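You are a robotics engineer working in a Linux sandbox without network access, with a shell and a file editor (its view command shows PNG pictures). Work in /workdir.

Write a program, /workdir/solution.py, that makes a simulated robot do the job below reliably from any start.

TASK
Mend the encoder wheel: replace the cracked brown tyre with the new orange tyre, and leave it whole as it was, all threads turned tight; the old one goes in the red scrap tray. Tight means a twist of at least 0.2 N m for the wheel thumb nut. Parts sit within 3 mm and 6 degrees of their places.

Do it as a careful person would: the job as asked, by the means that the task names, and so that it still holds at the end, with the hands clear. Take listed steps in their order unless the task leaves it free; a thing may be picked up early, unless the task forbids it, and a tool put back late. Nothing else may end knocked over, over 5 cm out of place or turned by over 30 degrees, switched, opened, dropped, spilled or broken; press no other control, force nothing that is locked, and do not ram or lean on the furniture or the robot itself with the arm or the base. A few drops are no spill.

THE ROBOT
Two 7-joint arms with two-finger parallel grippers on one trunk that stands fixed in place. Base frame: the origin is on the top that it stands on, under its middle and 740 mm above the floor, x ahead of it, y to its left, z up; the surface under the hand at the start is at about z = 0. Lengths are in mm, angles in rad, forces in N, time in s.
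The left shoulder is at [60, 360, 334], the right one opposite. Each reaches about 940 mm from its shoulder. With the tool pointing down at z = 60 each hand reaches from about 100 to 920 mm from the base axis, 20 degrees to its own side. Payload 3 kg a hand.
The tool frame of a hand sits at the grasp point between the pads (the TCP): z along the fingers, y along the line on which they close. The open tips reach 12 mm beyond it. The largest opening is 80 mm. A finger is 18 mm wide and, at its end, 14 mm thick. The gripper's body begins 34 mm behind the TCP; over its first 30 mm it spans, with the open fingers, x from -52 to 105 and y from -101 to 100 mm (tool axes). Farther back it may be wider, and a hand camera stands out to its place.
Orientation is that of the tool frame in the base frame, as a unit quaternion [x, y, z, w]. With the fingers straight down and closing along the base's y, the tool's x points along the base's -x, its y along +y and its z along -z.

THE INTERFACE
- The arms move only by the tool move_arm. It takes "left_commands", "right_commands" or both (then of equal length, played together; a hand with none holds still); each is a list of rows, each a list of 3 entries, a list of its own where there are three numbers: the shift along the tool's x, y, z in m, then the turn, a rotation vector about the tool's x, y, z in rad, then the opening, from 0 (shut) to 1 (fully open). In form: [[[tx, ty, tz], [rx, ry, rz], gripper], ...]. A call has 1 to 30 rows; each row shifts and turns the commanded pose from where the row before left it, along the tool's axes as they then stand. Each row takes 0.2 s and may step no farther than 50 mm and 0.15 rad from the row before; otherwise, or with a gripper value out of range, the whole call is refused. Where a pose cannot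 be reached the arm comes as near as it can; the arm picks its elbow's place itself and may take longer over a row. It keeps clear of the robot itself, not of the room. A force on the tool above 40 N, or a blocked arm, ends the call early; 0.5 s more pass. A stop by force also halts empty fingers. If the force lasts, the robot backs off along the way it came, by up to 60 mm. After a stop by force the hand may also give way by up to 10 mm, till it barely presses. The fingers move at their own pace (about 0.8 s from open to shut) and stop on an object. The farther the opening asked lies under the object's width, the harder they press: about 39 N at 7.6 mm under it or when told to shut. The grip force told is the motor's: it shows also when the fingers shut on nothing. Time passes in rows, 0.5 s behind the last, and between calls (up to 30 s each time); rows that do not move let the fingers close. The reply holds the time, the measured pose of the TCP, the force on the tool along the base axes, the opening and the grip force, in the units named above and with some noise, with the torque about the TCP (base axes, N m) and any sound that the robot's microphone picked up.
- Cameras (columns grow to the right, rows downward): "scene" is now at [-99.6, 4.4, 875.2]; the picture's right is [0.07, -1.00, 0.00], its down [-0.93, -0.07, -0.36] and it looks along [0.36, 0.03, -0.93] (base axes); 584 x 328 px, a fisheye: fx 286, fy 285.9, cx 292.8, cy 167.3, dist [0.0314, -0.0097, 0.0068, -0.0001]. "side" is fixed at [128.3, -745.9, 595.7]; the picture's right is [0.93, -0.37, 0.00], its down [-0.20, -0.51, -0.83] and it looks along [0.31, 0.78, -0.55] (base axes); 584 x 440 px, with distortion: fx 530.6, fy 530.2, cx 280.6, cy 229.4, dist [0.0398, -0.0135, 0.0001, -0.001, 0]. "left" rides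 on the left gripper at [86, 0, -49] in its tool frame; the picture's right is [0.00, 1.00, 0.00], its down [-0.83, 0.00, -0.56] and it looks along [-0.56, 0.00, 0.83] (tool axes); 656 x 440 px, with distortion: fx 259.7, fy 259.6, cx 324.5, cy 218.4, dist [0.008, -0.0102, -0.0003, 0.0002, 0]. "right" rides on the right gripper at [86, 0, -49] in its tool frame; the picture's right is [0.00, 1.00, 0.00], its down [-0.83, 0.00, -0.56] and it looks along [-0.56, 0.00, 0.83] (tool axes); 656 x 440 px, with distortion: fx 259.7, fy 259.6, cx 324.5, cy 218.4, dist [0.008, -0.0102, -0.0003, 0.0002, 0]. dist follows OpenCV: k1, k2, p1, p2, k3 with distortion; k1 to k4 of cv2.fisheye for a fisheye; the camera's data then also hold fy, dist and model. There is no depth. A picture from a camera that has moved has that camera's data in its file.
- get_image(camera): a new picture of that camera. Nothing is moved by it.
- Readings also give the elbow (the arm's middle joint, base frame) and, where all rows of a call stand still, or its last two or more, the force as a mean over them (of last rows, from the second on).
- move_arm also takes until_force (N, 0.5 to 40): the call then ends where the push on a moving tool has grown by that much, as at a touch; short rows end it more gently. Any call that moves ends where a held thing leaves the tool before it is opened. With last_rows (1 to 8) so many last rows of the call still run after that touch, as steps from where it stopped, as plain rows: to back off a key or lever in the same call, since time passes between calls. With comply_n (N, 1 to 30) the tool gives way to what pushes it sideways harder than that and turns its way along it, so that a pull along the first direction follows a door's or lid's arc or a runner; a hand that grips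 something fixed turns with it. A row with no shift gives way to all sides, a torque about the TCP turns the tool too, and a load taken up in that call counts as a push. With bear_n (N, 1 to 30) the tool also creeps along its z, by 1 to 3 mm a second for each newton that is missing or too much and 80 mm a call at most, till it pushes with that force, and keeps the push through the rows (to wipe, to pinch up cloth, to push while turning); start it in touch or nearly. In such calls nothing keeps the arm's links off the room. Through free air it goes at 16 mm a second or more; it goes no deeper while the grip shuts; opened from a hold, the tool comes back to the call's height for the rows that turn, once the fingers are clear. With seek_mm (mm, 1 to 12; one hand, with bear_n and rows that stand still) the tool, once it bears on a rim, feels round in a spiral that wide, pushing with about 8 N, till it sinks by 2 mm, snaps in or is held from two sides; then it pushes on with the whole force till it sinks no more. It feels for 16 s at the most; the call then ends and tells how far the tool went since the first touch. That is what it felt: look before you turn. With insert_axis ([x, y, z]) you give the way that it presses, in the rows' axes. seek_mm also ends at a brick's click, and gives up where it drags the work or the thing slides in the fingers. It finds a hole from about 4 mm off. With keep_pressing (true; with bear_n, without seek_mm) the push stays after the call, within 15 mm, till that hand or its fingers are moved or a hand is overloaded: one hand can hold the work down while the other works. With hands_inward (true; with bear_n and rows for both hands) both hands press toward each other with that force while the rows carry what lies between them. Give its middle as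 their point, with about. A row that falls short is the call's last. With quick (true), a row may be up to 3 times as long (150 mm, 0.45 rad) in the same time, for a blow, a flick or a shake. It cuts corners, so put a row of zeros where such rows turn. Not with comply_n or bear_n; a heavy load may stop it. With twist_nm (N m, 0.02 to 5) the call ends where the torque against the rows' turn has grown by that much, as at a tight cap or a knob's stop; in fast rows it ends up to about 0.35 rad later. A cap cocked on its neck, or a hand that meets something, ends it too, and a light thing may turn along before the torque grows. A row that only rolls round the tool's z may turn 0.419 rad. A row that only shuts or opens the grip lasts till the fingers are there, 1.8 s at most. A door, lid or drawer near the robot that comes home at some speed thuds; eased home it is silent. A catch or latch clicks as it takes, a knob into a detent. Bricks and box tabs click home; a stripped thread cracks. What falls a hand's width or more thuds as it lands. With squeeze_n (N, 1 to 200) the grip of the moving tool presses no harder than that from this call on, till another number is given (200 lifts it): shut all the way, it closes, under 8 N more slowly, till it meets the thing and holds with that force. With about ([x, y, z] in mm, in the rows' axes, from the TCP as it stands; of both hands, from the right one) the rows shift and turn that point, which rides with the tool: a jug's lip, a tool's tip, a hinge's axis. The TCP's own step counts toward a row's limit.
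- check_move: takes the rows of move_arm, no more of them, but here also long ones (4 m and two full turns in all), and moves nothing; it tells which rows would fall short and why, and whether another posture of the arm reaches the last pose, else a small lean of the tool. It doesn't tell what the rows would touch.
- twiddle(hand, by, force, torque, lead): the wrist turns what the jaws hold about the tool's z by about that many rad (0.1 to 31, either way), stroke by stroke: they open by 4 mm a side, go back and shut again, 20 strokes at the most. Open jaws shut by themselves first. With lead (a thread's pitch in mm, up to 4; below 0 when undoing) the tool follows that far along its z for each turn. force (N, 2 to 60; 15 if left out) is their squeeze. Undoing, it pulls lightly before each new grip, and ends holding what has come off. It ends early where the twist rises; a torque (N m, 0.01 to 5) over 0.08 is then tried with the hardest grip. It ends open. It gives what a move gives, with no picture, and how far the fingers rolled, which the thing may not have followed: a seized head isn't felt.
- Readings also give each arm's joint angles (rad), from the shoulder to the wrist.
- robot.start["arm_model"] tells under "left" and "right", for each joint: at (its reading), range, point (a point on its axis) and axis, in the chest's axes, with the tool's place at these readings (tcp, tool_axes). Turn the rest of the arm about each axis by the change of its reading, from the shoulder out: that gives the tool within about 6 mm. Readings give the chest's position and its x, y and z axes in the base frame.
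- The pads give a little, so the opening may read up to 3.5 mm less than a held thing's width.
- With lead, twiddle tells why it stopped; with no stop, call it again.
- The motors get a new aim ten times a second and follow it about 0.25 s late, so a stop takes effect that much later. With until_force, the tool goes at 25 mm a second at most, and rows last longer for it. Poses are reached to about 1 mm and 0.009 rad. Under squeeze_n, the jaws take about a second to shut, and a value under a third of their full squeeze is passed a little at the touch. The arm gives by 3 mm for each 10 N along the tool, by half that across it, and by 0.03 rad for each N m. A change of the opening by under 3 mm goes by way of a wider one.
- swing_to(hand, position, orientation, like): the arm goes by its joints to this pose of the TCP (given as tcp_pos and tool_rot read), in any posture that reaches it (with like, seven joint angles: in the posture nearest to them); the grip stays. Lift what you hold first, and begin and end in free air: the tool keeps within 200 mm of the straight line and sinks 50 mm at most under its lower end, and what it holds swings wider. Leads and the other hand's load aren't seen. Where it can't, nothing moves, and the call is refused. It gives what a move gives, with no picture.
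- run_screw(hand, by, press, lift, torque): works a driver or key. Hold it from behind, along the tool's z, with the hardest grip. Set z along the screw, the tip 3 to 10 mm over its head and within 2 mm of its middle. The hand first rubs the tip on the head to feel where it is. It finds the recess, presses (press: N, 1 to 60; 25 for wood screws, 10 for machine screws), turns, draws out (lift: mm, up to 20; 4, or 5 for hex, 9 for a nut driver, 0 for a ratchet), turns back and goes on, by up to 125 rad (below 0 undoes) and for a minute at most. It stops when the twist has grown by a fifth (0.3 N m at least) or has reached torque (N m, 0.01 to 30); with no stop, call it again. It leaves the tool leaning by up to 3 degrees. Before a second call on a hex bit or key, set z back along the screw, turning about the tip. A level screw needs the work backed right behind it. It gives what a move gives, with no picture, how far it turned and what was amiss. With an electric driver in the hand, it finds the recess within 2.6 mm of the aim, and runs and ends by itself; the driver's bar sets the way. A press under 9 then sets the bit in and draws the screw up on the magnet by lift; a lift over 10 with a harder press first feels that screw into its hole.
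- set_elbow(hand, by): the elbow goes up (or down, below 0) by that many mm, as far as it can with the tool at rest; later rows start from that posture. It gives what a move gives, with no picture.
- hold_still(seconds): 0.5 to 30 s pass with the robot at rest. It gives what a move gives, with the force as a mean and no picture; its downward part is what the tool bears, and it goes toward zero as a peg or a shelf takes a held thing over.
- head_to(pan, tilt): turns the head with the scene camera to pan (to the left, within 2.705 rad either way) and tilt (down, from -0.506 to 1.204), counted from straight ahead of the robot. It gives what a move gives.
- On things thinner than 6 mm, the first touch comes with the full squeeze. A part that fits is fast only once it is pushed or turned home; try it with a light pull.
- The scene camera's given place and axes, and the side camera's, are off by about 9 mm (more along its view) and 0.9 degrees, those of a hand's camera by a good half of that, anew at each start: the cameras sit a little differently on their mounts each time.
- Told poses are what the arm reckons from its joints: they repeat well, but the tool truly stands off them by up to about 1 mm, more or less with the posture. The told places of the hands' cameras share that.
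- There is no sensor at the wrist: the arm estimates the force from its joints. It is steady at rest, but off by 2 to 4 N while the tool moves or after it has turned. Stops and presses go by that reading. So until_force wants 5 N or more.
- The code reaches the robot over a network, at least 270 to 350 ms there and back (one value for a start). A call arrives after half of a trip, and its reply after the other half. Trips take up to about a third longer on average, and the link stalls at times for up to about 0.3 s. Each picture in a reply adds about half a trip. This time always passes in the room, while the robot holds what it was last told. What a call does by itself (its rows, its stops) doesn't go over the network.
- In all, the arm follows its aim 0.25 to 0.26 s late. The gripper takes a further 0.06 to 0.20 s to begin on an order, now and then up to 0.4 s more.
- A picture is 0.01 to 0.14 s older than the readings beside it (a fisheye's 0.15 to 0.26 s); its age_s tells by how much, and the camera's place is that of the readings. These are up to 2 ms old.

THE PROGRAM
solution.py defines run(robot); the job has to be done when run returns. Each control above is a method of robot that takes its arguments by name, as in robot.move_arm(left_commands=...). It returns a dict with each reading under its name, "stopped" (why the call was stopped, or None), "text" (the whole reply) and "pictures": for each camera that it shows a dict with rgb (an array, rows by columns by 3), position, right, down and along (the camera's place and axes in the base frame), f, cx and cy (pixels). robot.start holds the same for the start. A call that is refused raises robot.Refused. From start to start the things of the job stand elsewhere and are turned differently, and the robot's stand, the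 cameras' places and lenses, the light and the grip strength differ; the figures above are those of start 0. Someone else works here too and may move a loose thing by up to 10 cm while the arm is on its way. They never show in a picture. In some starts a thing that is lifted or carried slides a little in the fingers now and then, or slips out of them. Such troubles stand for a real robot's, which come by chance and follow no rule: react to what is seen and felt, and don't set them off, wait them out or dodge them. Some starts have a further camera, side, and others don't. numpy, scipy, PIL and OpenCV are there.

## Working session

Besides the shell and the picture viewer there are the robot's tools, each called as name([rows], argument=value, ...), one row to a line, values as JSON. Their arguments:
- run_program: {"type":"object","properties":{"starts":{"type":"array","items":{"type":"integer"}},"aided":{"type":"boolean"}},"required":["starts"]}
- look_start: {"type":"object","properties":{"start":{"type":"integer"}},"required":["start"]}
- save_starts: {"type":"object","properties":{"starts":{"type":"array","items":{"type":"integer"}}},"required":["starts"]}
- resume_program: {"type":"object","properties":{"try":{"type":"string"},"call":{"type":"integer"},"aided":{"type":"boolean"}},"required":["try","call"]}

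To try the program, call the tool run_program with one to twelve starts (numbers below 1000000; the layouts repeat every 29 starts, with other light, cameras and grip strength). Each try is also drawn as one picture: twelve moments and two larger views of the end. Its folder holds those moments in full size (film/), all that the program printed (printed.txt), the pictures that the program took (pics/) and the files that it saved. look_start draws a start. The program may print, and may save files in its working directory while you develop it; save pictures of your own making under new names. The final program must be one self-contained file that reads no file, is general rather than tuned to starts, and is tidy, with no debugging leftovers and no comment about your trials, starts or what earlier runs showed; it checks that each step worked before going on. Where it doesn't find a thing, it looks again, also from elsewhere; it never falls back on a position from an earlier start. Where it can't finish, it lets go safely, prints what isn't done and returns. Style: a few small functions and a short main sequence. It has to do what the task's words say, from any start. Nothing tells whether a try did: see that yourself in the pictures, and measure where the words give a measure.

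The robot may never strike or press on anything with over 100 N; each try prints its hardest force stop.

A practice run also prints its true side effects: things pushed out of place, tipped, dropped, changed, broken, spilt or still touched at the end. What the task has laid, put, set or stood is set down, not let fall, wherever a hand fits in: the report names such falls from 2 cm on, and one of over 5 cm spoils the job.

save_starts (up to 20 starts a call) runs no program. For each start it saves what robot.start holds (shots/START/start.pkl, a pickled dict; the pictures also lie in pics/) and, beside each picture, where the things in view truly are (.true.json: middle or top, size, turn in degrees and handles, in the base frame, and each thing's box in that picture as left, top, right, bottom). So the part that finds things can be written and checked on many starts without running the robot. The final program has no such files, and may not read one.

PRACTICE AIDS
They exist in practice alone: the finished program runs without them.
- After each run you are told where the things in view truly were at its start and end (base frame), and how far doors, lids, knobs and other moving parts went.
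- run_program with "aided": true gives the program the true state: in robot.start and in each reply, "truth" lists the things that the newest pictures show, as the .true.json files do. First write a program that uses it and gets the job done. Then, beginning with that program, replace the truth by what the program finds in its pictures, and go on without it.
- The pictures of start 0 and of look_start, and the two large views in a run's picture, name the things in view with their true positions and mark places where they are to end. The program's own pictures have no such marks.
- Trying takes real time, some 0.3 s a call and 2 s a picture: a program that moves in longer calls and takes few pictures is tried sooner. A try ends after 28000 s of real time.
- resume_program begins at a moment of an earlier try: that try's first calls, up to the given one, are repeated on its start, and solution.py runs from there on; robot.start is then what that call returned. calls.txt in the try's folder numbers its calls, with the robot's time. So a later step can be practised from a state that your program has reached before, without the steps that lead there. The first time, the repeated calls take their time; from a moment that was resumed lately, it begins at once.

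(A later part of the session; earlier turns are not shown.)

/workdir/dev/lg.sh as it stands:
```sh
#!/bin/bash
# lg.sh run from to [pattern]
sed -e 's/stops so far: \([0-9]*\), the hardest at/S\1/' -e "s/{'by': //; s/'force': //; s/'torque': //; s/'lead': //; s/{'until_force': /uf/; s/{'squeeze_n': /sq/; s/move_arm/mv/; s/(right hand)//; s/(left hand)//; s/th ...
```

```bash
cd /workdir && grep -c -E "leant|blocked" runs/047*/log.txt | grep -v ":0"; grep "passed its limit" runs/047*/log.txt | cut -c1-200; for r in 6000 6029 6058 6087 6116 6020 6049 6078; do echo == $r; awk '/>>> pick_up new tyre/{c++} /bring side plate/{if(c)exit} c>=1' runs/047_start$r/log.txt | grep -E "POSE (pick_up|set_down)|PRINT" | sed 's/ strain.*//; s/  */ /g' | cut -c1-120; done; W=260 dev/lg.sh 047_start6000 280 288 'mv|PRINT'; W=200 dev/lg.sh 047_start6049 250 289 ' uf'; W=200 dev/lg.sh 047_start6078 250 285 ' uf'
```

```text
runs/047_start6058/log.txt:2
runs/047_start777013/log.txt:389 726 move_arm r 19 {'twist_nm': 1.2} [270.6, 49.6, 111.7] yaw 1.98 [ 0. -0.] w 26.2 g 19.7 F [-0.3, 0.5, 1.0] Tz -0.04 j [-0.1  0.5  1.1  2.5 -0.8  0.6 -0.3] stops so f
== 6000
261 453 POSE pick_up right [152.08 260.72 19.68] yaw 2.10 [-0.23 0.4 -0.89] clear 2
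272 474 PRINT Trouble: the new tyre is held aslant
277 479 POSE set_down right [254.09 118.55 16.2 ] yaw -2.62 [-0.4 -0.23 -0.89] clear 11
284 495 PRINT Trouble: something is in the way of the new tyre
291 507 POSE set_down right [282.22 -68.16 16.48] yaw -2.36 [-0.32 -0.32 -0.89] clear 4
307 533 POSE pick_up right [284.13 -67.89 16.99] yaw -2.48 [-0. -0. -1.] clear 14
== 6029
261 442 POSE pick_up right [151.91 260.47 19.67] yaw 2.35 [-0.33 0.33 -0.89] clear 14
272 465 PRINT Trouble: the new tyre is held aslant
277 471 POSE set_down right [252.44 115.14 16.94] yaw -2.62 [-0.4 -0.23 -0.89] clear 11
293 500 POSE pick_up right [251.76 113. 16.84] yaw -2.29 [-0. -0. -1.] clear 5
== 6058
260 474 POSE pick_up right [152.31 262.03 18.48] yaw 2.35 [-0.33 0.33 -0.89] clear 15
271 495 PRINT Trouble: the new tyre is held aslant
276 501 POSE set_down right [249.91 114.71 15.94] yaw -2.62 [-0.4 -0.23 -0.89] clear 10
295 542 POSE pick_up right [249.01 113.05 17.64] yaw -2.29 [-0. -0. -1.] clear 3
== 6087
274 458 POSE pick_up right [152.06 260.62 18.96] yaw 1.83 [-0.12 0.45 -0.89] clear -3
285 482 PRINT Trouble: the new tyre is held aslant
290 488 POSE set_down right [257.59 119.68 16.15] yaw -2.36 [-0.33 -0.33 -0.89] clear 11
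306 517 POSE pick_up right [252.4 113.63 17.04] yaw -2.29 [-0. -0. -1.] clear 5
== 6116
271 453 POSE pick_up right [153.19 261.85 18.06] yaw 2.09 [-0.23 0.4 -0.89] clear -4
282 476 PRINT Trouble: the new tyre is held aslant
287 481 POSE set_down right [250.62 155.82 16.05] yaw -2.09 [-0.23 -0.4 -0.89] clear 25
303 510 POSE pick_up right [251.08 154.55 18.55] yaw 1.64 [ 0.03 -0.43 -0.9 ] clear 9
314 530 PRINT Trouble: the new tyre is held aslant
319 536 POSE set_down right [255.36 -68.93 16.88] yaw 0.52 [-0.37 -0.22 -0.9 ] clear 2
334 561 POSE pick_up right [255.98 -69.22 16.43] yaw -2.22 [-0. -0. -1.] clear 6
== 6020
258 446 POSE pick_up right [134.13 247.1 19.66] yaw 1.82 [-0.12 0.45 -0.89] clear -3
269 470 PRINT Trouble: the new tyre is held aslant
275 477 POSE set_down right [212.17 71.8 21.3 ] yaw -0.26 [ 0.45 -0.12 -0.89] clear 11
293 510 POSE pick_up right [215.33 70.19 16.86] yaw 2.68 [-0. 0. -1.] clear 15
== 6049
247 418 POSE pick_up right [134.88 246.99 19.21] yaw 1.83 [-0.12 0.45 -0.89] clear -1
255 431 PRINT Trouble: the fingers did not get down to the new tyre
264 436 POSE pick_up right [135.67 247.02 19.44] yaw 1.64 [-0.03 0.46 -0.89] clear 1
272 448 PRINT Trouble: the fingers did not get down to the new tyre
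278 456 POSE pick_up right [137.21 249.91 19.5 ] yaw 2.23 [-0.28 0.36 -0.89] clear 16
289 477 PRINT Trouble: the new tyre is held aslant
294 483 POSE set_down right [ 361.25 -159.54 16.12] yaw -2.62 [-0.4 -0.23 -0.89] clear 3
311 515 POSE pick_up right [ 359.07 -159.73 16.34] yaw 1.77 [-0. 0. -1.] clear 22
== 6078
254 431 POSE pick_up right [135.54 247.88 19.45] yaw 1.83 [-0.12 0.45 -0.89] clear 2
262 444 PRINT Trouble: the fingers did not get down to the new tyre
274 448 POSE pick_up right [136.7 248.28 19.03] yaw 1.90 [-0.15 0.44 -0.89] clear 12
285 469 PRINT Trouble: the new tyre is held aslant
291 475 POSE set_down right [212.18 71.92 16.36] yaw -0.26 [ 0.45 -0.12 -0.89] clear 9
309 510 POSE pick_up right [214.39 73.51 16.45] yaw 2.75 [-0. 0. -1.] clear 18
280 489 mv r 2 [254.8, 117.9, 149.9] yaw -2.62 [-0.4 -0.23] w 54.2 g 45.0 F [1.1, 0.5, -1.4] Tz -0.08 j [ 1.1 0.4 0. 2. 0.3 1.2 -2.7]
281 490 mv r 4 [253.9, 118.7, 61.4] yaw -2.62 [-0.39 -0.23] w 54.2 g 45.3 F [1.7, 0.4, -1.1] Tz -0.02 j [ 1.1 0.6 0. 2. 0.3 1. -2.8]
283 494 mv r 8 uf7} [253.6, 118.4, 30.8] yaw -2.62 [-0.39 -0.23] w 54.2 g 44.8 F [-1, -0.8, -0.7] Tz 0.15 j [ 1.1 0.6 0.1 2. 0.3 0.9 -2.8] stopped in row 8 : touch
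284 495 mv r 18 uf7} [254, 118.7, 29.4] yaw -2.62 [-0.39 -0.23] w 54.2 g 44.9 F [-0.7, -0.1, 1.3] Tz -0.02 j [ 1.1 0.6 0.1 2. 0.3 0.9 -2.8] stopped in row 5 : touch
284 495 PRINT Trouble: something is in the way of the new tyre
285 498 mv r 11 [254.4, 118.3, 150.3] yaw -2.61 [-0.39 -0.23] w 54.2 g 45.0 F [-0.2, 0.8, -0.7] Tz -0.24 j [ 1. 0.4 0.1 2. 0.2 1.2 -2.7]
288 506 mv r 30 [175.3, 102.3, 150.5] yaw 0.23 [0.03 0.01] w 54.2 g 44.3 F [1.8, 2.6, 2.1] Tz -0.48 j [ 1.5 0.1 -0.2 2.5 -0. 0.5 1.1]
253 429 mv r 7 uf7} [135.5, 248.5, 37.8] yaw 1.83 [-0.12 0.44] w 72.9 g 0.1 F [0.7, 1.1, 1.1] Tz 0.18 j [ 1. 0.7 0.4 2.2 -0. -0.1 -0.5]
255 431 mv r 6 uf7} [135.1, 249.6, 22.8] yaw 1.83 [-0.11 0.45] w 72.9 g 0.1 F [-0.4, 0.7, 0.3] Tz -0.03 j [ 1.1 0.8 0.4 2.2 -0. -0.2 -0.5]
270 446 mv r 7 uf7} [134.5, 247.5, 39.3] yaw 1.64 [-0.03 0.46] w 72.9 g 0.0 F [0.3, 0.7, 0.8] Tz 0.02 j [ 1.2 0.7 0.2 2.2 -0.1 -0.2 -0.2]
272 448 mv r 6 uf7} [135.6, 248.5, 28.9] yaw 1.64 [-0.03 0.46] w 72.9 g 0.1 F [0.5, -0.1, -0.3] Tz 0.09 j [ 1.2 0.7 0.2 2.2 -0.1 -0.2 -0.2]
284 467 mv r 7 uf7} [135.2, 249.6, 37.8] yaw 2.23 [-0.28 0.37] w 72.9 g 0.1 F [0.2, -1, 0.3] Tz 0.06 j [ 0.7 0.8 0.6 2.1 -0.1 0.1 -0.9]
286 470 mv r 6 uf7} [136, 250.3, 15.5] yaw 2.24 [-0.29 0.36] w 72.9 g 0.0 F [-0.6, 0.6, -0.2] Tz -0.06 j [ 0.8 0.9 0.6 2.1 -0.2 0.1 -1. ]
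260 442 mv r 7 uf7} [135.5, 250.2, 39.4] yaw 1.84 [-0.12 0.44] w 72.9 g 0.0 F [1, -0.4, -1.6] Tz -0.01 j [ 1. 0.7 0.4 2.2 -0. -0.1 -0.6]
262 444 mv r 6 uf7} [135.5, 250.2, 39.5] yaw 1.84 [-0.12 0.44] w 72.9 g 0.1 F [0, 0.1, -0.2] Tz -0.01 j [ 1. 0.7 0.4 2.2 -0. -0.1 -0.6]
280 459 mv r 7 uf7} [134.8, 250.4, 38.8] yaw 1.90 [-0.15 0.44] w 72.9 g 0.2 F [-1.5, -1.5, -0.4] Tz -0.04 j [ 1. 0.7 0.4 2.2 0.1 -0.1 -0.7]
282 462 mv r 6 uf7} [136.5, 250.9, 16.7] yaw 1.90 [-0.15 0.44] w 72.9 g 0.0 F [0.5, 2.1, 0.2] Tz -0.04 j [ 1. 0.8 0.4 2.2 0.1 -0.1 -0.7]
```

```bash
cd /workdir && grep -B2 -A1 -E "leant|blocked" runs/047_start6058/log.txt | sed 's/  */ /g' | cut -c1-330; W=200 dev/lg.sh 047_start6058 277 300 'POSE|swing|mv' | cut -c1-170
```

```text
244 452 move_arm r 1 [298.5, -620.6, 479.2] yaw -0.00 [-0.01 -0.01] w 52.8 g 0.1 F [-0.7, -1.3, -2.1] Tz -0.16 j [-2.3 1.4 2.4 2.2 -0.9 2.1 0.2]
245 454 move_arm r 1 [298.6, -620.6, 479.3] yaw -0.00 [-0.01 -0.01] w 52.8 g 0.1 F [-0.4, -1.0, -1.4] Tz -0.15 j [-2.3 1.4 2.4 2.2 -0.9 2.1 0.2]
246 457 swing_to r 0 {'position': [335.34318742241584, -128.08163259443123, 460.0], 'like': [0.7, -0.7, 0, 2.3, 0, 1.5, 0.7], 'orientation': [0.0, 1.0, 0.0, 6.123233995736766e-17]} [400.2, -547.5, 426.5] yaw -0.42 [-0.59 -0.59] w 52.8 g 0.1 F [2.0, 2.2, 0.2] Tz -0.2 j [-1.7 0.8 2. 2.1 -1.1 2.4 0.9] the right wrist leant on somet
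247 458 move_arm r 1 [400.2, -547.5, 426.4] yaw -0.42 [-0.59 -0.59] w 52.8 g 0.1 F [1.8, 1.8, 0.2] Tz -0.2 j [-1.7 0.8 2. 2.1 -1.1 2.4 0.9] hardest press of base, trunk or arm so far: 44 N stops so far: 1
248 461 swing_to r 0 {'position': [335.34318742241584, -128.08163259443123, 460.0], 'like': [0.7, -0.7, 0, 2.3, 0, 1.5, 0.7], 'orientation': [0.0, 1.0, 0.0, 6.123233995736766e-17]} [396.1, -535.1, 416.7] yaw -0.37 [-0.6 -0.6] w 52.8 g 0.2 F [-0.2, -0.1, 0.2] Tz -0.1 j [-1.7 0.8 2. 2.1 -1. 2.4 1. ] the right wrist leant on someth
249 461 check_move right hand would fall short: row 10, 11, 12 (row 10: the arm would meet the other arm; short by 12.0 mm and 0.0 rad; another postu
278 510 mv r 30 [244.7, 114, 150] yaw -2.85 [-0.42 -0.12] w 54.8 g 50.4 F [-2.2, 0.4, 0.2] Tz 0.13 j [-0.2 1.3 1.5 2.1 -0.9 1.4 -1.7] hardest press of base, trunk or arm 
279 511 mv r 2 [250.2, 113.8, 149.6] yaw -2.62 [-0.41 -0.23] w 54.8 g 49.8 F [0.9, 1.5, 1.5] Tz 0.16 j [-0.1 1.3 1.5 2. -0.9 1.5 -1.9] hardest press of base, trunk or arm
280 513 mv r 4 [249.9, 115.7, 61.2] yaw -2.62 [-0.4 -0.23] w 54.8 g 49.7 F [0.6, 1.1, 1.7] Tz 0.23 j [-0.1 1.4 1.3 2. -1. 1.4 -1.9] hardest press of base, trunk or arm so
282 516 mv r 8 uf7} [249.5, 114.5, 24.1] yaw -2.62 [-0.39 -0.23] w 54.8 g 49.7 F [-2.3, -0.3, -1.2] Tz -0.06 j [-0. 1.4 1.2 1.9 -1.1 1.4 -1.9] hardest press of base, trun
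283 519 mv r 13 uf7} [249.6, 114.7, 16.8] yaw -2.62 [-0.4 -0.23] w 54.8 g 49.8 F [2.3, -0.7, 0] Tz 0.02 j [-0. 1.4 1.2 1.9 -1.1 1.3 -1.9] hardest press of base, trunk or 
284 520 mv r 1 [249.6, 114.7, 17.5] yaw -2.61 [-0.4 -0.23] w 54.8 g 49.4 F [-0.4, -0.3, -1.3] Tz 0.05 j [-0. 1.4 1.2 1.9 -1.1 1.4 -1.9] hardest press of base, trunk or ar
285 522 mv r 1 sq200} [249.7, 114.8, 17.5] yaw -2.62 [-0.4 -0.23] w 64.8 g 0.1 F [0, -1, -2.2] Tz 0.03 j [-0. 1.4 1.2 1.9 -1.1 1.4 -1.9] hardest press of base, trunk or a
286 524 mv r 4 [249.6, 114.2, 52.8] yaw -2.62 [-0.4 -0.23] w 64.8 g 0.0 F [-0.8, 1, 1.1] Tz 0.11 j [-0. 1.4 1.3 2. -1. 1.4 -1.9] hardest press of base, trunk or arm so fa
287 525 mv r 4 [249.2, 113.8, 150.2] yaw -2.62 [-0.4 -0.23] w 64.8 g 0.0 F [0.8, 0.1, -1.2] Tz 0.09 j [-0.1 1.3 1.5 2. -0.9 1.5 -1.9] hardest press of base, trunk or arm 
288 528 mv r 10 [249.2, 113.1, 379.8] yaw -2.61 [-0.4 -0.23] w 64.8 g 0.0 F [0.6, -1.8, -2.4] Tz 0.06 j [-0.1 1.1 1.8 1.7 -0.6 1.8 -1.9] hardest press of base, trunk or a
289 533 swing_to r 0 {'position': [335.34318742241584, -128.08163259443123, 460], 'like': [0.7, -0.7, 0, 2.3, 0, 1.5, 0.7], 'orientation': [0, 1, 0, 6.123233995736766e-17
290 533 POSE vantage right [249.56 114.58 150. ] yaw 1.90 [-0. 0. -1.] clear 26 strain 0 cpu 0.1
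292 538 mv r 15 [249.3, 114.8, 459] yaw 1.90 [ 0. -0.] w 64.8 g 0.0 F [0.3, 0.1, -0.2] Tz 0.01 j [ 1.1 -0.2 0.1 1.9 0. 1.4 -0.7] hardest press of base, trunk or arm so fa
293 542 mv r 13 [250.2, 114, 149.8] yaw 1.90 [-0. -0.] w 64.8 g 0.1 F [1.5, 0.5, 0.7] Tz -0.14 j [ 1.1 0.2 0.1 2.4 -0. 0.6 -0.7] hardest press of base, trunk or arm so fa
295 542 POSE pick_up right [249.01 113.05 17.64] yaw -2.29 [-0. -0. -1.] clear 3 strain 0 cpu 0.1
296 544 mv r 1 sq200} [250.2, 114.1, 150] yaw 1.90 [-0. -0.] w 72.8 g 0.0 F [2.3, 0, 0.5] Tz -0.14 j [ 1.1 0.2 0.1 2.4 -0. 0.6 -0.7] hardest press of base, trunk or arm s
298 549 mv r 17 [249, 113.9, 149.6] yaw -2.29 [-0. 0.] w 72.8 g 0.0 F [-0.6, 0.6, -1] Tz 0.05 j [ 0.9 0.2 0.3 2.4 -0.1 0.6 -2.7] hardest press of base, trunk or arm so fa
299 551 mv r 4 [249.2, 112.4, 62.6] yaw -2.30 [ 0.01 -0. ] w 72.8 g 0.0 F [1.1, -0.4, -0.5] Tz 0.07 j [ 0.9 0.4 0.2 2.3 -0.2 0.4 -2.6] hardest press of base, trunk or arm
```

```bash
cd /workdir && ls && cat src/2_hands.py
```

```text
dev
log.txt
old
pics
runs
shots
solution.py
src
start0


# ---------------------------------------------------------------- the hands

TRAVEL_HEIGHT = 150.0
REACH = (310.0, 780.0)
WRIST_MIDDLE = -0.785
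LIGHT, HARD = 20, 200


class Trouble(Exception):
    """A step did not work out."""


def pointing_down(yaw, pitch=0.0):
    return Rotation.from_euler("yz", (np.pi + pitch, yaw))


def heading(turn):
    x, y, _ = turn.apply(LEFT)
    return np.arctan2(-x, y)


def wrapped(angle):
    return (angle + np.pi) % (2 * np.pi) - np.pi


def raised(pose, by):
    return Frame(pose.origin + by * UP, pose.turn)


def at_height(pose, height):
    return raised(pose, height - pose.origin[2])


def difference(a, b):
    """How far two poses are apart; a turn counts as the way of a point 60 mm out."""
    return np.linalg.norm(a.origin - b.origin) + 60 * (a.turn.inv() * b.turn).magnitude()


class Hand:
    """One arm with its gripper and camera. load is (part, its lie in the tool's frame) or None."""

    def __init__(self, robot, side):
        self.robot, self.side = robot, side
        self.sign = 1 if side == "left" else -1
        self.shoulder = np.array([60.0, 360.0 * self.sign, 0.0])
        self.gate = Frame(np.array([300.0, 620.0 * self.sign, 480.0]), pointing_down(0))
        self.berth = Frame(np.array([-210.0, 780.0 * self.sign, 480.0]), pointing_down(1.4 * self.sign))
        self.mount, self.load, self.opening = None, None, 80.0
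        self.backdrop = np.empty((0, 3))
        self.read(robot.start)

    def read(self, reply):
        self.pose = Frame(np.array(reply[f"{self.side}_tcp_pos"]), Rotation.from_quat(reply[f"{self.side}_tool_rot"]))
        self.width, self.joints = reply[f"{self.side}_gripper_width"], reply[f"{self.side}_joint angles"]
        if self.load and self.width < 8:
            name, self.load = self.load[0].name, None
            raise Trouble(f"the {name} slipped out of the fingers")
        return reply.get("stopped")

    def look(self):
        reply = self.robot.get_image(camera=self.side)
        return View(reply["pictures"][self.side], np.zeros(6) if self.mount is None else self.mount)

    def polar(self, point):
        x, y, z = point - self.shoulder
        return np.array([np.hypot(x, y), np.arctan2(y, x), z])

    def margin(self, point):
        """How far a point lies inside the ring that this hand reaches from above."""
        distance = apart(point, self.shoulder)
        return np.minimum(distance - REACH[0], REACH[1] - distance)

    def strain(self, pose):
        """Zero for a pose that the arm takes with ease, more the nearer it comes to its limits."""
        wrist = pose.origin - 210 * pose.turn.apply(UP)
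        roll = wrapped(self.sign * (heading(pose.turn) - self.polar(wrist)[1]) - WRIST_MIDDLE)
        return 100 * max(abs(roll) - 2.4, 0) + max(-self.margin(wrist), 0)

    def rows(self, poses, step, turn_step=0.13):
        """Rows through these poses: round the shoulder, not bulging toward the wall, the wrist within its range."""
        rows, wrist = [], self.joints[6] - WRIST_MIDDLE
        for start, goal in zip([self.pose, *poses], poses):
            way = self.polar(goal.origin) - self.polar(start.origin)
            wind = wrapped(wrist + self.sign * (heading(goal.turn) - heading(start.turn) - way[1])) - wrist
            wrist, spin = wrist + wind, self.sign * wind + way[1]
            lean = ((yawed(spin) * start.turn).inv() * goal.turn).as_rotvec()
            length, angle = np.linalg.norm(goal.origin - start.origin), abs(spin) + np.linalg.norm(lean)
            t = np.linspace(0, 1, int(max(length / step, angle / turn_step)) + 2)[:, None]
            radius, bearing, height = (self.polar(start.origin) + t * way).T
            x, y = radius * np.cos(bearing), radius * np.sin(bearing)
            farthest = np.maximum(np.linspace(x[0], x[-1], len(t)), REACH[0] + 40)
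            points = np.column_stack([np.minimum(x, farthest), y, height])
            turns = Rotation.from_rotvec(t * spin * UP) * start.turn * Rotation.from_rotvec(t * lean)
            shifts = turns[:-1].inv().apply(np.diff(points, axis=0)) / 1000
            rolls = (turns[:-1].inv() * turns[1:]).as_rotvec()
            rows += [[shift.tolist(), roll.tolist(), self.opening / 80] for shift, roll in zip(shifts, rolls)]
        return rows

    def play(self, rows, **options):
        """Play rows; returns why they were stopped, or None."""
        for first in range(0, len(rows), 30):
            stopped = self.read(self.robot.move_arm(**{f"{self.side}_commands": rows[first:first + 30]}, **options))
            if stopped:
                return stopped
        return None

    def go(self, goal, step=25.0):
        """Move through free air and make sure of arriving."""
        for _ in range(3):
            stopped = self.play(self.rows([goal], step))
            if stopped or difference(goal, self.pose) < 2.5:
                break
        if stopped or difference(goal, self.pose) > 6:
            raise Trouble(f"the {self.side} hand did not get to {goal.origin.round()}: {stopped or 'out of reach'}")

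    def feel(self, goal, step, force=7):
        """Move slowly till the tool touches something; returns how many mm were left along the tool."""
        self.play(self.rows([goal], step), until_force=force)
        return abs((goal.origin - self.pose.origin) @ goal.turn.apply(UP))

    def route(self, goal):
        """Poses that lead up, across and down to a goal, clear of the backdrop and the robot; or None."""
        passed = apart(self.backdrop[:, None], np.linspace(self.pose.origin, goal.origin, 15)).min(axis=1) < 135
        height = max(TRAVEL_HEIGHT, goal.origin[2], self.pose.origin[2], *self.backdrop[passed, 2] + 40)
        up, over = at_height(self.pose, height), at_height(goal, height)
        for via in (up, Frame(over.origin, up.turn), Frame(up.origin, over.turn)):
            rows = self.rows([up, via, over, goal], 120, 0.6)
            if "fall short" not in self.robot.check_move(**{f"{self.side}_commands": rows})["text"]:
                return [up, via, over, goal]
        return None

    def travel(self, goal):
        if difference(goal, self.pose) < 4:
            return
        route = self.route(goal)
        if not route:
            raise Trouble(f"the {self.side} hand has no way to {goal.origin.round()}")
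        for pose in route:
            if difference(pose, self.pose) > 4:
                self.go(pose)

    def rise(self):
        if self.pose.origin[2] < TRAVEL_HEIGHT - 3:
            self.go(at_height(self.pose, TRAVEL_HEIGHT), step=12 if self.load else 30)

    def wound_up(self):
        return max(abs(self.joints[2]), abs(self.joints[4])) > 1.2

    def unwind(self):
        """Swing to the arm's plain posture, high above the bench."""
        self.play(self.rows([at_height(self.pose, max(self.pose.origin[2], 380))], 25))
        place = self.shoulder + yawed(-0.7 * self.sign).apply([360, 0, 460])
        self.read(self.robot.swing_to(hand=self.side, position=place.tolist(), like=[0.7, -0.7, 0, 2.3, 0, 1.5, 0.7],
                                      orientation=pointing_down(0).as_quat().tolist()))

    def parked(self):
        return difference(self.berth, self.pose) < 20

    def park(self):
        if not self.parked():
            if not self.route(self.gate):
                self.unwind()
            self.travel(self.gate)
            self.go(self.berth, step=40)

    def come_in(self):
        if self.parked():
            self.go(self.gate, step=40)
            self.unwind()

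    def jaws(self, opening, squeeze=HARD):
        self.opening, self.load = min(opening, 80.0), None
        self.play([[[0, 0, 0], [0, 0, 0], self.opening / 80]], squeeze_n=squeeze)

    def clasp(self, part, squeeze=HARD):
        self.jaws(0, squeeze)
        if all(abs(self.width - 2 * drum[0]) > 4 for drum in part.drums):
            raise Trouble(f"the fingers did not close round the {part.name}")

    def note_load(self, part, lie):
        back = self.pose.turn.inv()
        self.load = part, Lie(back.apply(lie.centre - self.pose.origin), back.apply(lie.axis))

    def let_go(self):
        """Take the push off what the hand has set down, open, and draw back."""
        self.go(raised(self.pose, 0.7))
        self.jaws(self.width + 10)
        self.go(raised(self.pose, 35), step=10)

    def roll(self, angle, step, lead=0.0, **options):
        """Turn about the fingers' axis, clockwise from behind, following a thread; returns why it stopped, or None."""
        count = int(abs(angle) / step) + 1
        row = [[0, 0, lead / 1000 * angle / count / (2 * np.pi)], [0, 0, angle / count], self.opening / 80]
        return self.play([row] * count, **options)


# ---------------------------------------------------------------- choosing poses

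def column(x, y, radius, top, bottom=0):
    """Points that fill an upright cylinder."""
    rings = product(np.arange(radius, 0, -25), np.linspace(0, 2 * np.pi, 32), np.arange(top, bottom, -20))
    return np.array([(x + r * np.cos(angle), y + r * np.sin(angle), z) for r, angle, z in rings])


ROBOT_BODY = np.vstack([column(0, 0, 55, 400)]
                       + [column(60, y, *size) for y in (360, -360) for size in ((90, 260), (120, 400, 260))])
WHEEL_BODY = np.vstack([column(0, 0, 28, 88), column(0, 0, 14, 112), column(50, 0, 12, 82),
                        column(0, 34, 14, 34), column(0, -34, 14, 34), grid(8 * UP, 45, 75, 7.5).reshape(-1, 3)])
TRAY_RIM = np.array([point for point in grid(TRAY_SIZE[2] * UP, *TRAY_SIZE[:2] / 2, 10).reshape(-1, 3)
                     if np.any(np.abs(point[:2]) > TRAY_SIZE[:2] / 2 - 1)])
YAWS = np.radians(np.arange(-180, 180, 15))


def backdrop(view, wheel):
    """Points that fill what stands behind the wheel: broad things count as steep and tall."""
    tall = (broad(view, BENCH) & (BENCH[..., 0] > wheel.origin[0] + 100))[::8, ::8]
    heights = 3 * 8 * CELL * np.cumsum(tall, axis=0) * tall
    return np.vstack([BENCH[::8, ::8][heights > z] + z * UP for z in range(20, 300, 45)])


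def clutter(view, wheel, centre, spare):
    """Points on top of the low things round a place, but for a radius to spare."""
    tower = cv2.convexHull(view.project(placed(wheel, WHEEL_BODY)).astype(np.int32))
    others = cv2.fillConvexPoly(cv2.blur(1 - view.masks["mat"], (5, 5)), tower, 0)
    points = grid(centre * FLAT + 12 * UP, 140, 140, 5)
    tops = points + np.where(view.shows("red", points) > 0.5, TRAY_SIZE[2] - 12, 4)[..., None] * UP
    return tops[(sample(others, view.project(points)) > 0.6) & (apart(points, centre) > spare)]


def clearance(pose, opening, points):
    """Least gap between the hand at a pose and these points; below zero they overlap."""
    gap = opening / 2
    boxes = np.array([((-9, gap, -34), (9, gap + 17, 12)), ((-10, gap, -34), (10, gap + 26, -8)),
                      ((-52, -101, -110), (52, 101, -34)), ((0, -35, -110), (110, 35, -48)),
                      ((-55, -55, -300), (55, 55, -110))])
    local = pose.turn.inv().apply(points[apart(points, pose.origin) < 300] - pose.origin)[:, None]
    local[..., 1] = np.abs(local[..., 1])
    return np.maximum(boxes[:, 0] - local, local - boxes[:, 1]).max(axis=-1).min(initial=99)


def best_pose(hand, choices, opening, points):
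    """Of (cost, pose) choices, a cheap one that is clear of the points and that the arm can get to."""
    def badness(choice):
        gap = clearance(choice[1], opening, points)
        return choice[0] + hand.strain(choice[1]) - min(gap, 20) - 3 * min(gap, 4)

    for _, pose in sorted(choices, key=badness)[:60]:
        if hand.route(pose):
            return pose
    raise Trouble(f"the {hand.side} hand finds no clear way")


def vantage(hand, place, height, yaw, points):
    """A pose from which the hand's camera sees a place."""
    choices = [(0.15 * np.hypot(*back) + 6 * abs(extra),
                Frame(place * FLAT + yawed(yaw + extra).apply([*back, height]), pointing_down(yaw + extra)))
               for back in product((0, -50, -100, -150), (-100, -50, 0, 50, 100)) for extra in YAWS[::3]]
    return best_pose(hand, choices, 80, points)


def grip_pose(part, lie, turn):
    """The fingers take an upright part by its top drum, any other by its widest, and stay off the bench."""
    (_, bottom, top), height = (part.drums[-1], part.grip) if tilt(lie) < 0.7 else (max(part.drums), 3.0)
    tips = -turn.apply([(9, 0, 12), (-9, 0, 12)])[:, 2].min()
    point = lie.centre + (bottom + top) / 2 * lie.axis
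    return at_height(Frame(point, turn), max(point[2] + height - 12, 1.2) + tips)


def grip_choices(part, lie, yaw):
    """(cost, pose) of grips across the part, the cheaper the straighter they hold it."""
    for extra, pitch in product(YAWS, (0, -0.3, -0.48, -0.6, 0.45, 0.7, 0.9)):
        turn = pointing_down(yaw + extra, pitch)
        _, across, along = turn.inv().apply(lie.axis)
        effort = 4 * abs(extra) + 15 * bool(pitch) + 15 * abs(pitch)
        yield effort + 100 * abs(across) + 70 * along, grip_pose(part, lie, turn)


def slant(hand):
    """The pitch of the tool at which its load is upright."""
    x, _, z = hand.load[1].axis
    return np.arctan2(x, -z)


def carrying_pose(hand, centre, yaw):
    """The pose that holds the load as flat as the hand can, with its middle at a point."""
    pitch = np.clip(wrapped(2 * slant(hand) - 0.3) / 2 + 0.15, -0.5, 0.9)
    turn = pointing_down(yaw, pitch if abs(pitch) > 0.04 else 0.0)
    return Frame(centre - turn.apply(hand.load[1].centre), turn)


def free_spots(view, hands, wheel, tyre):
    """(cost, place) of roomy spots on the mat, in easy reach and off the way to a tyre that lies beside the robot."""
    points = grid(wheel.origin, 200, 260, CELL)
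    room = CELL * ndimage.distance_transform_edt(ndimage.uniform_filter(view.shows("mat", points), 5) > 0.55)
    distance = apart(points, wheel.origin)
    margins = [wheel.origin[0] + 50 - points[..., 0], 3 * (290 - np.abs(points[..., 1])), apart(points, UP) - 190,
               *(hand.margin(points) for hand in hands)]
    if apart(ROBOT_BODY, tyre).min() < 30:
        margins.append(2 * (apart(points, tyre) - 170))
    scores = np.minimum(room, 65) - 0.15 * np.abs(distance - 135) + 0.3 * np.minimum(margins, 0).sum(axis=0)
    scores[room < 30] = -np.inf
    return [(-spot[2], spot * FLAT) for spot in peaks(scores, np.dstack([points[..., :2], scores]), -60)[:4]]
```

```bash
cd /workdir && cat src/3_job.py
```

```text
# ---------------------------------------------------------------- the steps

STROKE, NEAR_SEAT, TWIST_LIMIT = 3.8, 2.0, 1.2
SLANT_LIMIT = 0.35
MEETING = np.array([400.0, 0.0, 480.0])


def lie_in_hand(hand):
    """(how the held part lies, the view that shows it); parts may slide in the fingers."""
    (part, known), (origin, turn), view = hand.load, hand.pose, hand.look()
    guess = Lie(origin + turn.apply(known.centre * (1, 0, 1)), turn.apply(unit(known.axis * (1, 0, 1))))
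    (near, quality), (far, rival) = (
        fit_part(view, part, guess, turn.apply(np.diag([slide, 1.5, slide])), turn.apply([(0.08, 0, 0), (0, swing, 0)]))
        for slide, swing in ((3, 0.12), (10, 0.6)))
    lie = guess if max(quality, rival) < 0.6 * part.least else far if rival > 1.15 * quality else near
    hand.note_load(part, lie)
    return lie, view


def facing_inward(hand, pose, back=0.0):
    """A pose from above, swung about the meeting point till the tool points at the other hand."""
    swing = Rotation.from_rotvec(-hand.sign * np.pi / 2 * AHEAD)
    return Frame(MEETING + swing.apply(raised(pose, back).origin - MEETING), swing * pose.turn)


def hand_over(giver, taker):
    """Pass a part that is held upside down to the other hand, which then holds it upright."""
    part = giver.load[0]
    lie_in_hand(giver)
    offer = carrying_pose(giver, MEETING, -giver.sign * 0.75 * np.pi)
    grip = grip_pose(part, Lie(MEETING, UP), pointing_down(-taker.sign * 0.25 * np.pi))
    giver.unwind()
    giver.travel(facing_inward(giver, offer))
    taker.jaws(55)
    taker.travel(taker.gate)
    taker.travel(facing_inward(taker, grip, back=70))
    taker.feel(facing_inward(taker, grip), step=4)
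    taker.clasp(part)
    taker.note_load(part, Lie(MEETING, taker.sign * LEFT))
    giver.jaws(80)
    giver.go(facing_inward(giver, offer, back=70), step=10)


class Job:
    """What is known of the bench, and the steps that work on it."""

    def __init__(self, robot):
        self.robot = robot
        self.hands = [Hand(robot, "right"), Hand(robot, "left")]
        self.hand = self.hands[0]
        self.wheel = self.tray = self.fixtures = None
        self.scene_error = np.zeros(3)
        self.places = {}
        self.troubles = 0
        self.tight = False

    # ------------------------------------------------------------ getting to know the bench

    def park_hands(self):
        for hand in self.hands:
            hand.park()

    def scene_views(self):
        """Views of the whole bench, with the hands out of the way."""
        self.park_hands()
        for pan in (0.0, 0.6, -0.6):
            self.robot.head_to(pan=pan, tilt=1.2)
            self.robot.hold_still(seconds=0.5)
            yield View(self.robot.get_image(camera="scene")["pictures"]["scene"], np.zeros(6))

    def survey(self):
        for view in self.scene_views():
            rough, tray, tyres = find_wheel(view), find_tray(view), sightings(view, NEW_TYRE)
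            if rough and tray and tyres:
                break
        else:
            raise Trouble("the wheel, the tray and the new tyre are not all in sight")
        self.wheel = rough
        self.hands.sort(key=lambda hand: -hand.margin(np.array([rough.origin, tyres[0]])).min())
        self.use()
        self.scene_error = rough.origin - self.wheel.origin
        self.tray = Frame(tray.origin - self.scene_error, tray.turn)
        self.places = {part: self.seat(part).centre for part in (NUT, PLATE, OLD_TYRE)}
        self.places[NEW_TYRE] = tyres[0] - self.scene_error
        for hand in self.hands:
            hand.backdrop = backdrop(view, rough) - self.scene_error
        self.fixtures = np.vstack([ROBOT_BODY, self.hand.backdrop, placed(self.wheel, WHEEL_BODY)])

    def seat(self, part, gap=0.0):
        return Lie(self.wheel.origin + (part.seat + gap) * UP, UP)

    def over_wheel(self, height, yaw=0.0, aside=0 * UP):
        return Frame(self.wheel.origin + height * UP + aside, self.wheel.turn * pointing_down(yaw))

    def other_hand(self):
        return self.hands[self.hand is self.hands[0]]

    def use(self, *points):
        """Bring in the hand that is loaded, or else best reaches the wheel and these points; park the other."""
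        def merit(hand):
            return bool(hand.load), min(*hand.margin(np.array([self.wheel.origin, *points])), -5)

        self.hand = hand = max(self.hands, key=merit)
        self.other_hand().park()
        hand.come_in()
        if hand.mount is None:
            self.calibrate(hand)
        return hand

    def calibrate(self, hand):
        """Measure the wheel's place and the mount of the hand's camera from several sides."""
        outward = unit(self.wheel.origin - hand.shoulder) * max(15 - hand.margin(self.wheel.origin), 0)
        hand.travel(self.over_wheel(250, 0, outward + 30 * AHEAD))
        views = [hand.look()]
        if not self.places:
            self.wheel = find_wheel(views[0]) or self.wheel
        for height, yaw, ahead in ((230, 2.4, 30), (150, 3.0, 0), (170, 0.7, 30), (190, 0, 50), (140, 0, 0)):
            hand.go(self.over_wheel(height, -hand.sign * yaw, outward + ahead * AHEAD))
            views.append(hand.look())
        result = fit_mount(views, self.wheel, with_nut=not self.places)
        if not result:
            raise Trouble("the bolts of the wheel's base are not seen")
        hand.mount, self.wheel = result

    # ------------------------------------------------------------ finding loose things

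    def in_the_open(self, places):
        """Those of the places that are not within the robot, the backdrop or the wheel's housing."""
        return [place for place in places if 30 < (distance := apart(place, self.wheel.origin)) < 500
                and (distance < 110 or np.linalg.norm(self.fixtures - place, axis=1).min() > 14)]

    def lookouts(self, place, spot):
        """(place, height, yaw) from which to look for a thing, likeliest first; spot finds it in a scene view."""
        yaw = wrapped(1.9 * self.troubles)
        yield from ((place, TRAVEL_HEIGHT, yaw), (place, 230.0, yaw), (place, 230.0, yaw + np.pi))
        for view in self.scene_views():
            places = self.in_the_open(seen - self.scene_error for seen in spot(view))
            yield from product(places[:3], [TRAVEL_HEIGHT], [yaw])
        yield from product(self.wheel.origin + np.outer((0, 200, -200), LEFT), [180.0], (0.0, 2.1, -2.1))

    def look_at(self, place, height, yaw):
        hand = self.use(place)
        hand.rise()
        if hand.wound_up() and not hand.load:
            hand.unwind()
        hand.travel(vantage(hand, place, height, yaw, self.fixtures))
        return hand.look()

    def find(self, part):
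        """(how the part lies, a view from close above that shows it)."""
        for place, height, yaw in self.lookouts(self.places[part], lambda view: sightings(view, part)):
            for _ in range(3):
                view = self.look_at(place, height, yaw)
                places = [self.seat(part, 8).centre, place, *self.in_the_open(sightings(view, part))[:5]]
                lie = lie_among(view, part, sorted(places, key=lambda other: np.linalg.norm(other - place)))
                if not lie:
                    break
                if apart(lie.centre, place) < 30 and height == TRAVEL_HEIGHT:
                    self.places[part] = lie.centre
                    return lie, view
                place, height = lie.centre, TRAVEL_HEIGHT
        raise Trouble(f"the {part.name} is nowhere to be seen")

    def locate_tray(self):
        for lookout in self.lookouts(self.tray.origin, lambda view: (find_tray(view) or ())[:1]):
            tray = find_tray(self.look_at(*lookout))
            if tray:
                self.tray = tray
                return
        raise Trouble("the tray is nowhere to be seen")

    # ------------------------------------------------------------ taking and putting

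    def obstacles(self, view, place, spare=0.0):
        return np.vstack([self.fixtures, placed(self.tray, TRAY_RIM), clutter(view, self.wheel, place, spare)])

    def pick_up(self, part, lie, view):
        hand = self.use(lie.centre, self.tray.origin) if part is OLD_TYRE else self.hand
        radius, on_stud = max(part.drums)[0], apart(lie.centre, self.wheel.origin) < 6 and tilt(lie) < 0.3
        opening, turn = min(2 * radius + 18, 80), self.over_wheel(0).turn
        if not on_stud:
            choices = grip_choices(part, lie, heading(hand.pose.turn))
            turn = best_pose(hand, choices, opening, self.obstacles(view, lie.centre, radius + 12)).turn
        hand.jaws(opening)
        hand.travel(raised(grip_pose(part, lie, turn), 45))
        for height in (22, 0):
            lie = lie_near(hand.look(), part, lie)
            if not lie:
                raise Trouble(f"the {part.name} has moved")
            if self.seated(part, lie):
                lie = self.seat(part)
            if hand.feel(raised(grip_pose(part, lie, turn), height), step=4) > 6:
                raise Trouble(f"the fingers did not get down to the {part.name}")
        if part is NUT and on_stud:
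            lie = self.unscrew()
        else:
            hand.clasp(part)
        hand.note_load(part, lie)
        hand.go(raised(hand.pose, 20), step=4)
        hand.rise()

    def set_down(self, spots, yaws, around):
        """Lower the load onto the best of these (cost, place) spots till it touches, and let go."""
        hand, part = self.hand, self.hand.load[0]
        choices = [(cost + 4 * abs(yaw), carrying_pose(hand, spot + 8 * UP, yaw))
                   for (cost, spot), yaw in product(spots, yaws)]
        pose = best_pose(hand, choices, hand.width + 10, around)
        spot, yaw = placed(pose, hand.load[1].centre) - 8 * UP, heading(pose.turn)
        hand.travel(raised(pose, 45))
        lie_in_hand(hand)
        axis = carrying_pose(hand, spot, yaw).turn.apply(hand.load[1].axis)
        self.places[part] = spot + underside(part, axis) * UP
        pose = carrying_pose(hand, self.places[part], yaw)
        hand.feel(raised(pose, 8), step=5)
        if hand.feel(raised(pose, -4), step=1) > 14:
            raise Trouble(f"something is in the way of the {part.name}")
        hand.let_go()

    def put_aside(self):
        for height, yaw in ((TRAVEL_HEIGHT, 0.0), (250.0, np.pi)):
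            view = self.look_at(self.wheel.origin, height, yaw)
            spots = free_spots(view, self.hands, self.wheel, self.places[NEW_TYRE])
            if spots:
                untried = spots[self.troubles // 2 % len(spots):]
                return self.set_down(untried, YAWS, self.obstacles(view, untried[0][1]))
        raise Trouble("there is no free spot on the mat")

    def scrap(self):
        self.locate_tray()
        spots = [(1.2 * abs(x), placed(self.tray, [x, 0, 4])) for x in (0, -12, 12)]
        self.set_down(spots, wrapped(heading(self.tray.turn) + np.array([0, np.pi])), self.fixtures)

    def line_up(self, height, offset):
        """Steer the load's middle over the wheel's axis, by pictures that show both."""
        hand = self.hand
        for _ in range(5):
            lie, view = lie_in_hand(hand)
            if abs(slant(hand)) > SLANT_LIMIT + 0.05:
                raise Trouble(f"the {hand.load[0].name} has turned in the fingers")
            aim = wheel_in(view, self.wheel) * FLAT + height * UP + offset
            if apart(lie.centre, aim) < 0.55 and abs(lie.centre[2] - height) < 1.5 and tilt(lie) < 0.08:
                return
            hand.go(carrying_pose(hand, aim, heading(self.wheel.turn)), step=4)

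    def put_on(self):
        """Lower the load over the hub or stud till it sits, and let go."""
        hand, part = self.hand, self.hand.load[0]
        rest = self.seat(part, THREAD_LENGTH if part is NUT else 0).centre
        hand.travel(self.over_wheel(TRAVEL_HEIGHT))
        for offset in np.array([0 * UP, 0 * UP, AHEAD, -AHEAD, LEFT, -LEFT, 2 * AHEAD, -2 * AHEAD]):
            self.line_up(part.entry + underside(part, UP) + 3, offset)
            start = hand.pose
            depth = (placed(start, hand.load[1].centre) - rest)[2]
            if hand.feel(raised(start, -depth - 3), step=1) < 5:
                self.places[part] = rest
                return hand.let_go()
            hand.go(start, step=4)
        raise Trouble(f"the {part.name} does not go on")

    # ------------------------------------------------------------ the thumb nut

    def nut_gap(self):
        """How far the nut stands above its seat."""
        lie, _ = fit_part(self.hand.look(), NUT, self.seat(NUT, 7), np.diag([1.0, 1.0, 10]), crowd=20)
        return lie.centre[2] - NUT.seat

    def wind_back(self, direction):
        """Open, wind the wrist back for a stroke and set the fingers round the nut; returns its gap."""
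        hand = self.hand
        hand.jaws(42)
        hand.roll(hand.sign * (hand.joints[6] - WRIST_MIDDLE) - direction * STROKE / 2, 0.4)
        gap = self.nut_gap()
        hand.go(grip_pose(NUT, self.seat(NUT, max(gap, 0)), pointing_down(heading(hand.pose.turn))))
        return gap

    def unscrew(self):
        """Turn the nut back till a light pull brings it off the stud; returns how it then lies."""
        hand, self.tight = self.hand, False
        for _ in range(25):
            gap = self.wind_back(-1)
            hand.clasp(NUT, HARD if gap < NEAR_SEAT else LIGHT)
            hand.roll(-STROKE, 0.2, THREAD_PITCH, twist_nm=TWIST_LIMIT)
            if gap > THREAD_LENGTH - 1.5:
                hand.clasp(NUT)
                start = hand.pose
                lifted = hand.feel(raised(start, 8), step=1.5, force=12) < 1.5
                if lifted and (gap := self.nut_gap()) > THREAD_LENGTH + 3:
                    return self.seat(NUT, gap)
                hand.feel(start, step=1.5, force=15)
        raise Trouble("the thumb nut does not come off")

    def run_down(self):
        """Spin the nut with a light grip till it is seen near its seat, and on by more than that gap."""
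        hand, owed = self.hand, 2 * np.pi * (NEAR_SEAT / THREAD_PITCH + 0.75)
        for _ in range(30):
            gap, start = self.wind_back(1), hand.joints[6]
            hand.clasp(NUT, LIGHT)
            hand.roll(STROKE, 0.2, THREAD_PITCH, twist_nm=TWIST_LIMIT)
            owed -= abs(hand.joints[6] - start) if gap < NEAR_SEAT else 0
            if owed < 0:
                return
        raise Trouble("the thumb nut does not run down the stud")

    def tighten(self):
        """Turn the nut till the hardest grip slips round it; then test that it bears more than the twist asked."""
        for twist in (TWIST_LIMIT, 1.5 * TIGHT):
            gap = self.wind_back(1)
            self.hand.clasp(NUT)
            stopped = self.hand.roll(STROKE / 2, 0.12, twist_nm=twist)
        return gap < NEAR_SEAT and "torque" in (stopped or "")

    def screw_on(self):
        self.put_on()
        self.run_down()
        self.tight = any(self.tighten() for _ in range(4))
        if not self.tight:
            raise Trouble("the thumb nut does not come tight")

    # ------------------------------------------------------------ bringing a part to its place

    def off_wheel(self, part, lie):
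        return lie.centre[2] < 45

    def in_tray(self, part, lie):
        if not self.off_wheel(part, lie):
            return False
        self.locate_tray()
        inside = np.abs(self.tray.turn.inv().apply(lie.centre - self.tray.origin))[:2] < TRAY_SIZE[:2] / 2 - 22
        return inside.all() and tilt(lie) < 0.35

    def seated(self, part, lie):
        return np.linalg.norm(lie.centre - self.seat(part).centre) < 4.5 and tilt(lie) < np.radians(6)

    def fastened(self, part, lie):
        return self.tight and self.seated(part, lie)

    def free_hands(self):
        """Put down whatever is still held, open the fingers and draw them back."""
        for hand in self.hands:
            if not hand.load and hand.opening < 40:
                hand.jaws(max(hand.width + 14, 42))
        if any(hand.load for hand in self.hands):
            self.put_aside()
        self.hand.rise()

    def bring(self, part, put, arrived):
        """Carry a part till it is seen to have arrived. After a trouble it is laid down, found and taken anew."""
        self.troubles = 0
        for _ in range(20):
            try:
                self.free_hands()
                lie, view = self.find(part)
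                if arrived(part, lie):
                    return
                self.pick_up(part, lie, view)
                if abs(slant(self.hand)) < SLANT_LIMIT:
                    put()
                elif abs(slant(self.hand)) > np.pi - 0.5:
                    hand_over(self.hand, self.other_hand())
                else:
                    raise Trouble(f"the {part.name} is held aslant")
            except (Trouble, self.robot.Refused) as trouble:
                print(f"Trouble: {trouble}")
                self.troubles += 1
                if self.hand.width < 8:
                    below = at_height(self.hand.pose, 12).origin
                    self.places[part] = below if self.in_the_open([below]) else self.seat(part).centre
        raise Trouble(f"too many troubles with the {part.name}")


def run(robot):
    job = Job(robot)
    steps = [
        ("find the things", job.survey),
        ("unscrew the thumb nut", lambda: job.bring(NUT, job.put_aside, job.off_wheel)),
        ("take off the side plate", lambda: job.bring(PLATE, job.put_aside, job.off_wheel)),
        ("put the old tyre in the tray", lambda: job.bring(OLD_TYRE, job.scrap, job.in_tray)),
        ("put on the new tyre", lambda: job.bring(NEW_TYRE, job.put_on, job.seated)),
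        ("put back the side plate", lambda: job.bring(PLATE, job.put_on, job.seated)),
        ("screw the thumb nut tight", lambda: job.bring(NUT, job.screw_on, job.fastened)),
        ("see that the old tyre is still in the tray", lambda: job.bring(OLD_TYRE, job.scrap, job.in_tray)),
        ("move the hands clear", job.park_hands),
    ]
    for done, (_, step) in enumerate(steps):
        try:
            step()
        except (Trouble, robot.Refused) as trouble:
            print(f"Stopped: {trouble}. Not done: " + "; ".join(name for name, _ in steps[done:]))
            with suppress(Trouble, robot.Refused):
                job.free_hands()
            return
    print("The wheel has its new tyre, the nut is tight, and the old tyre is in the tray.")
```

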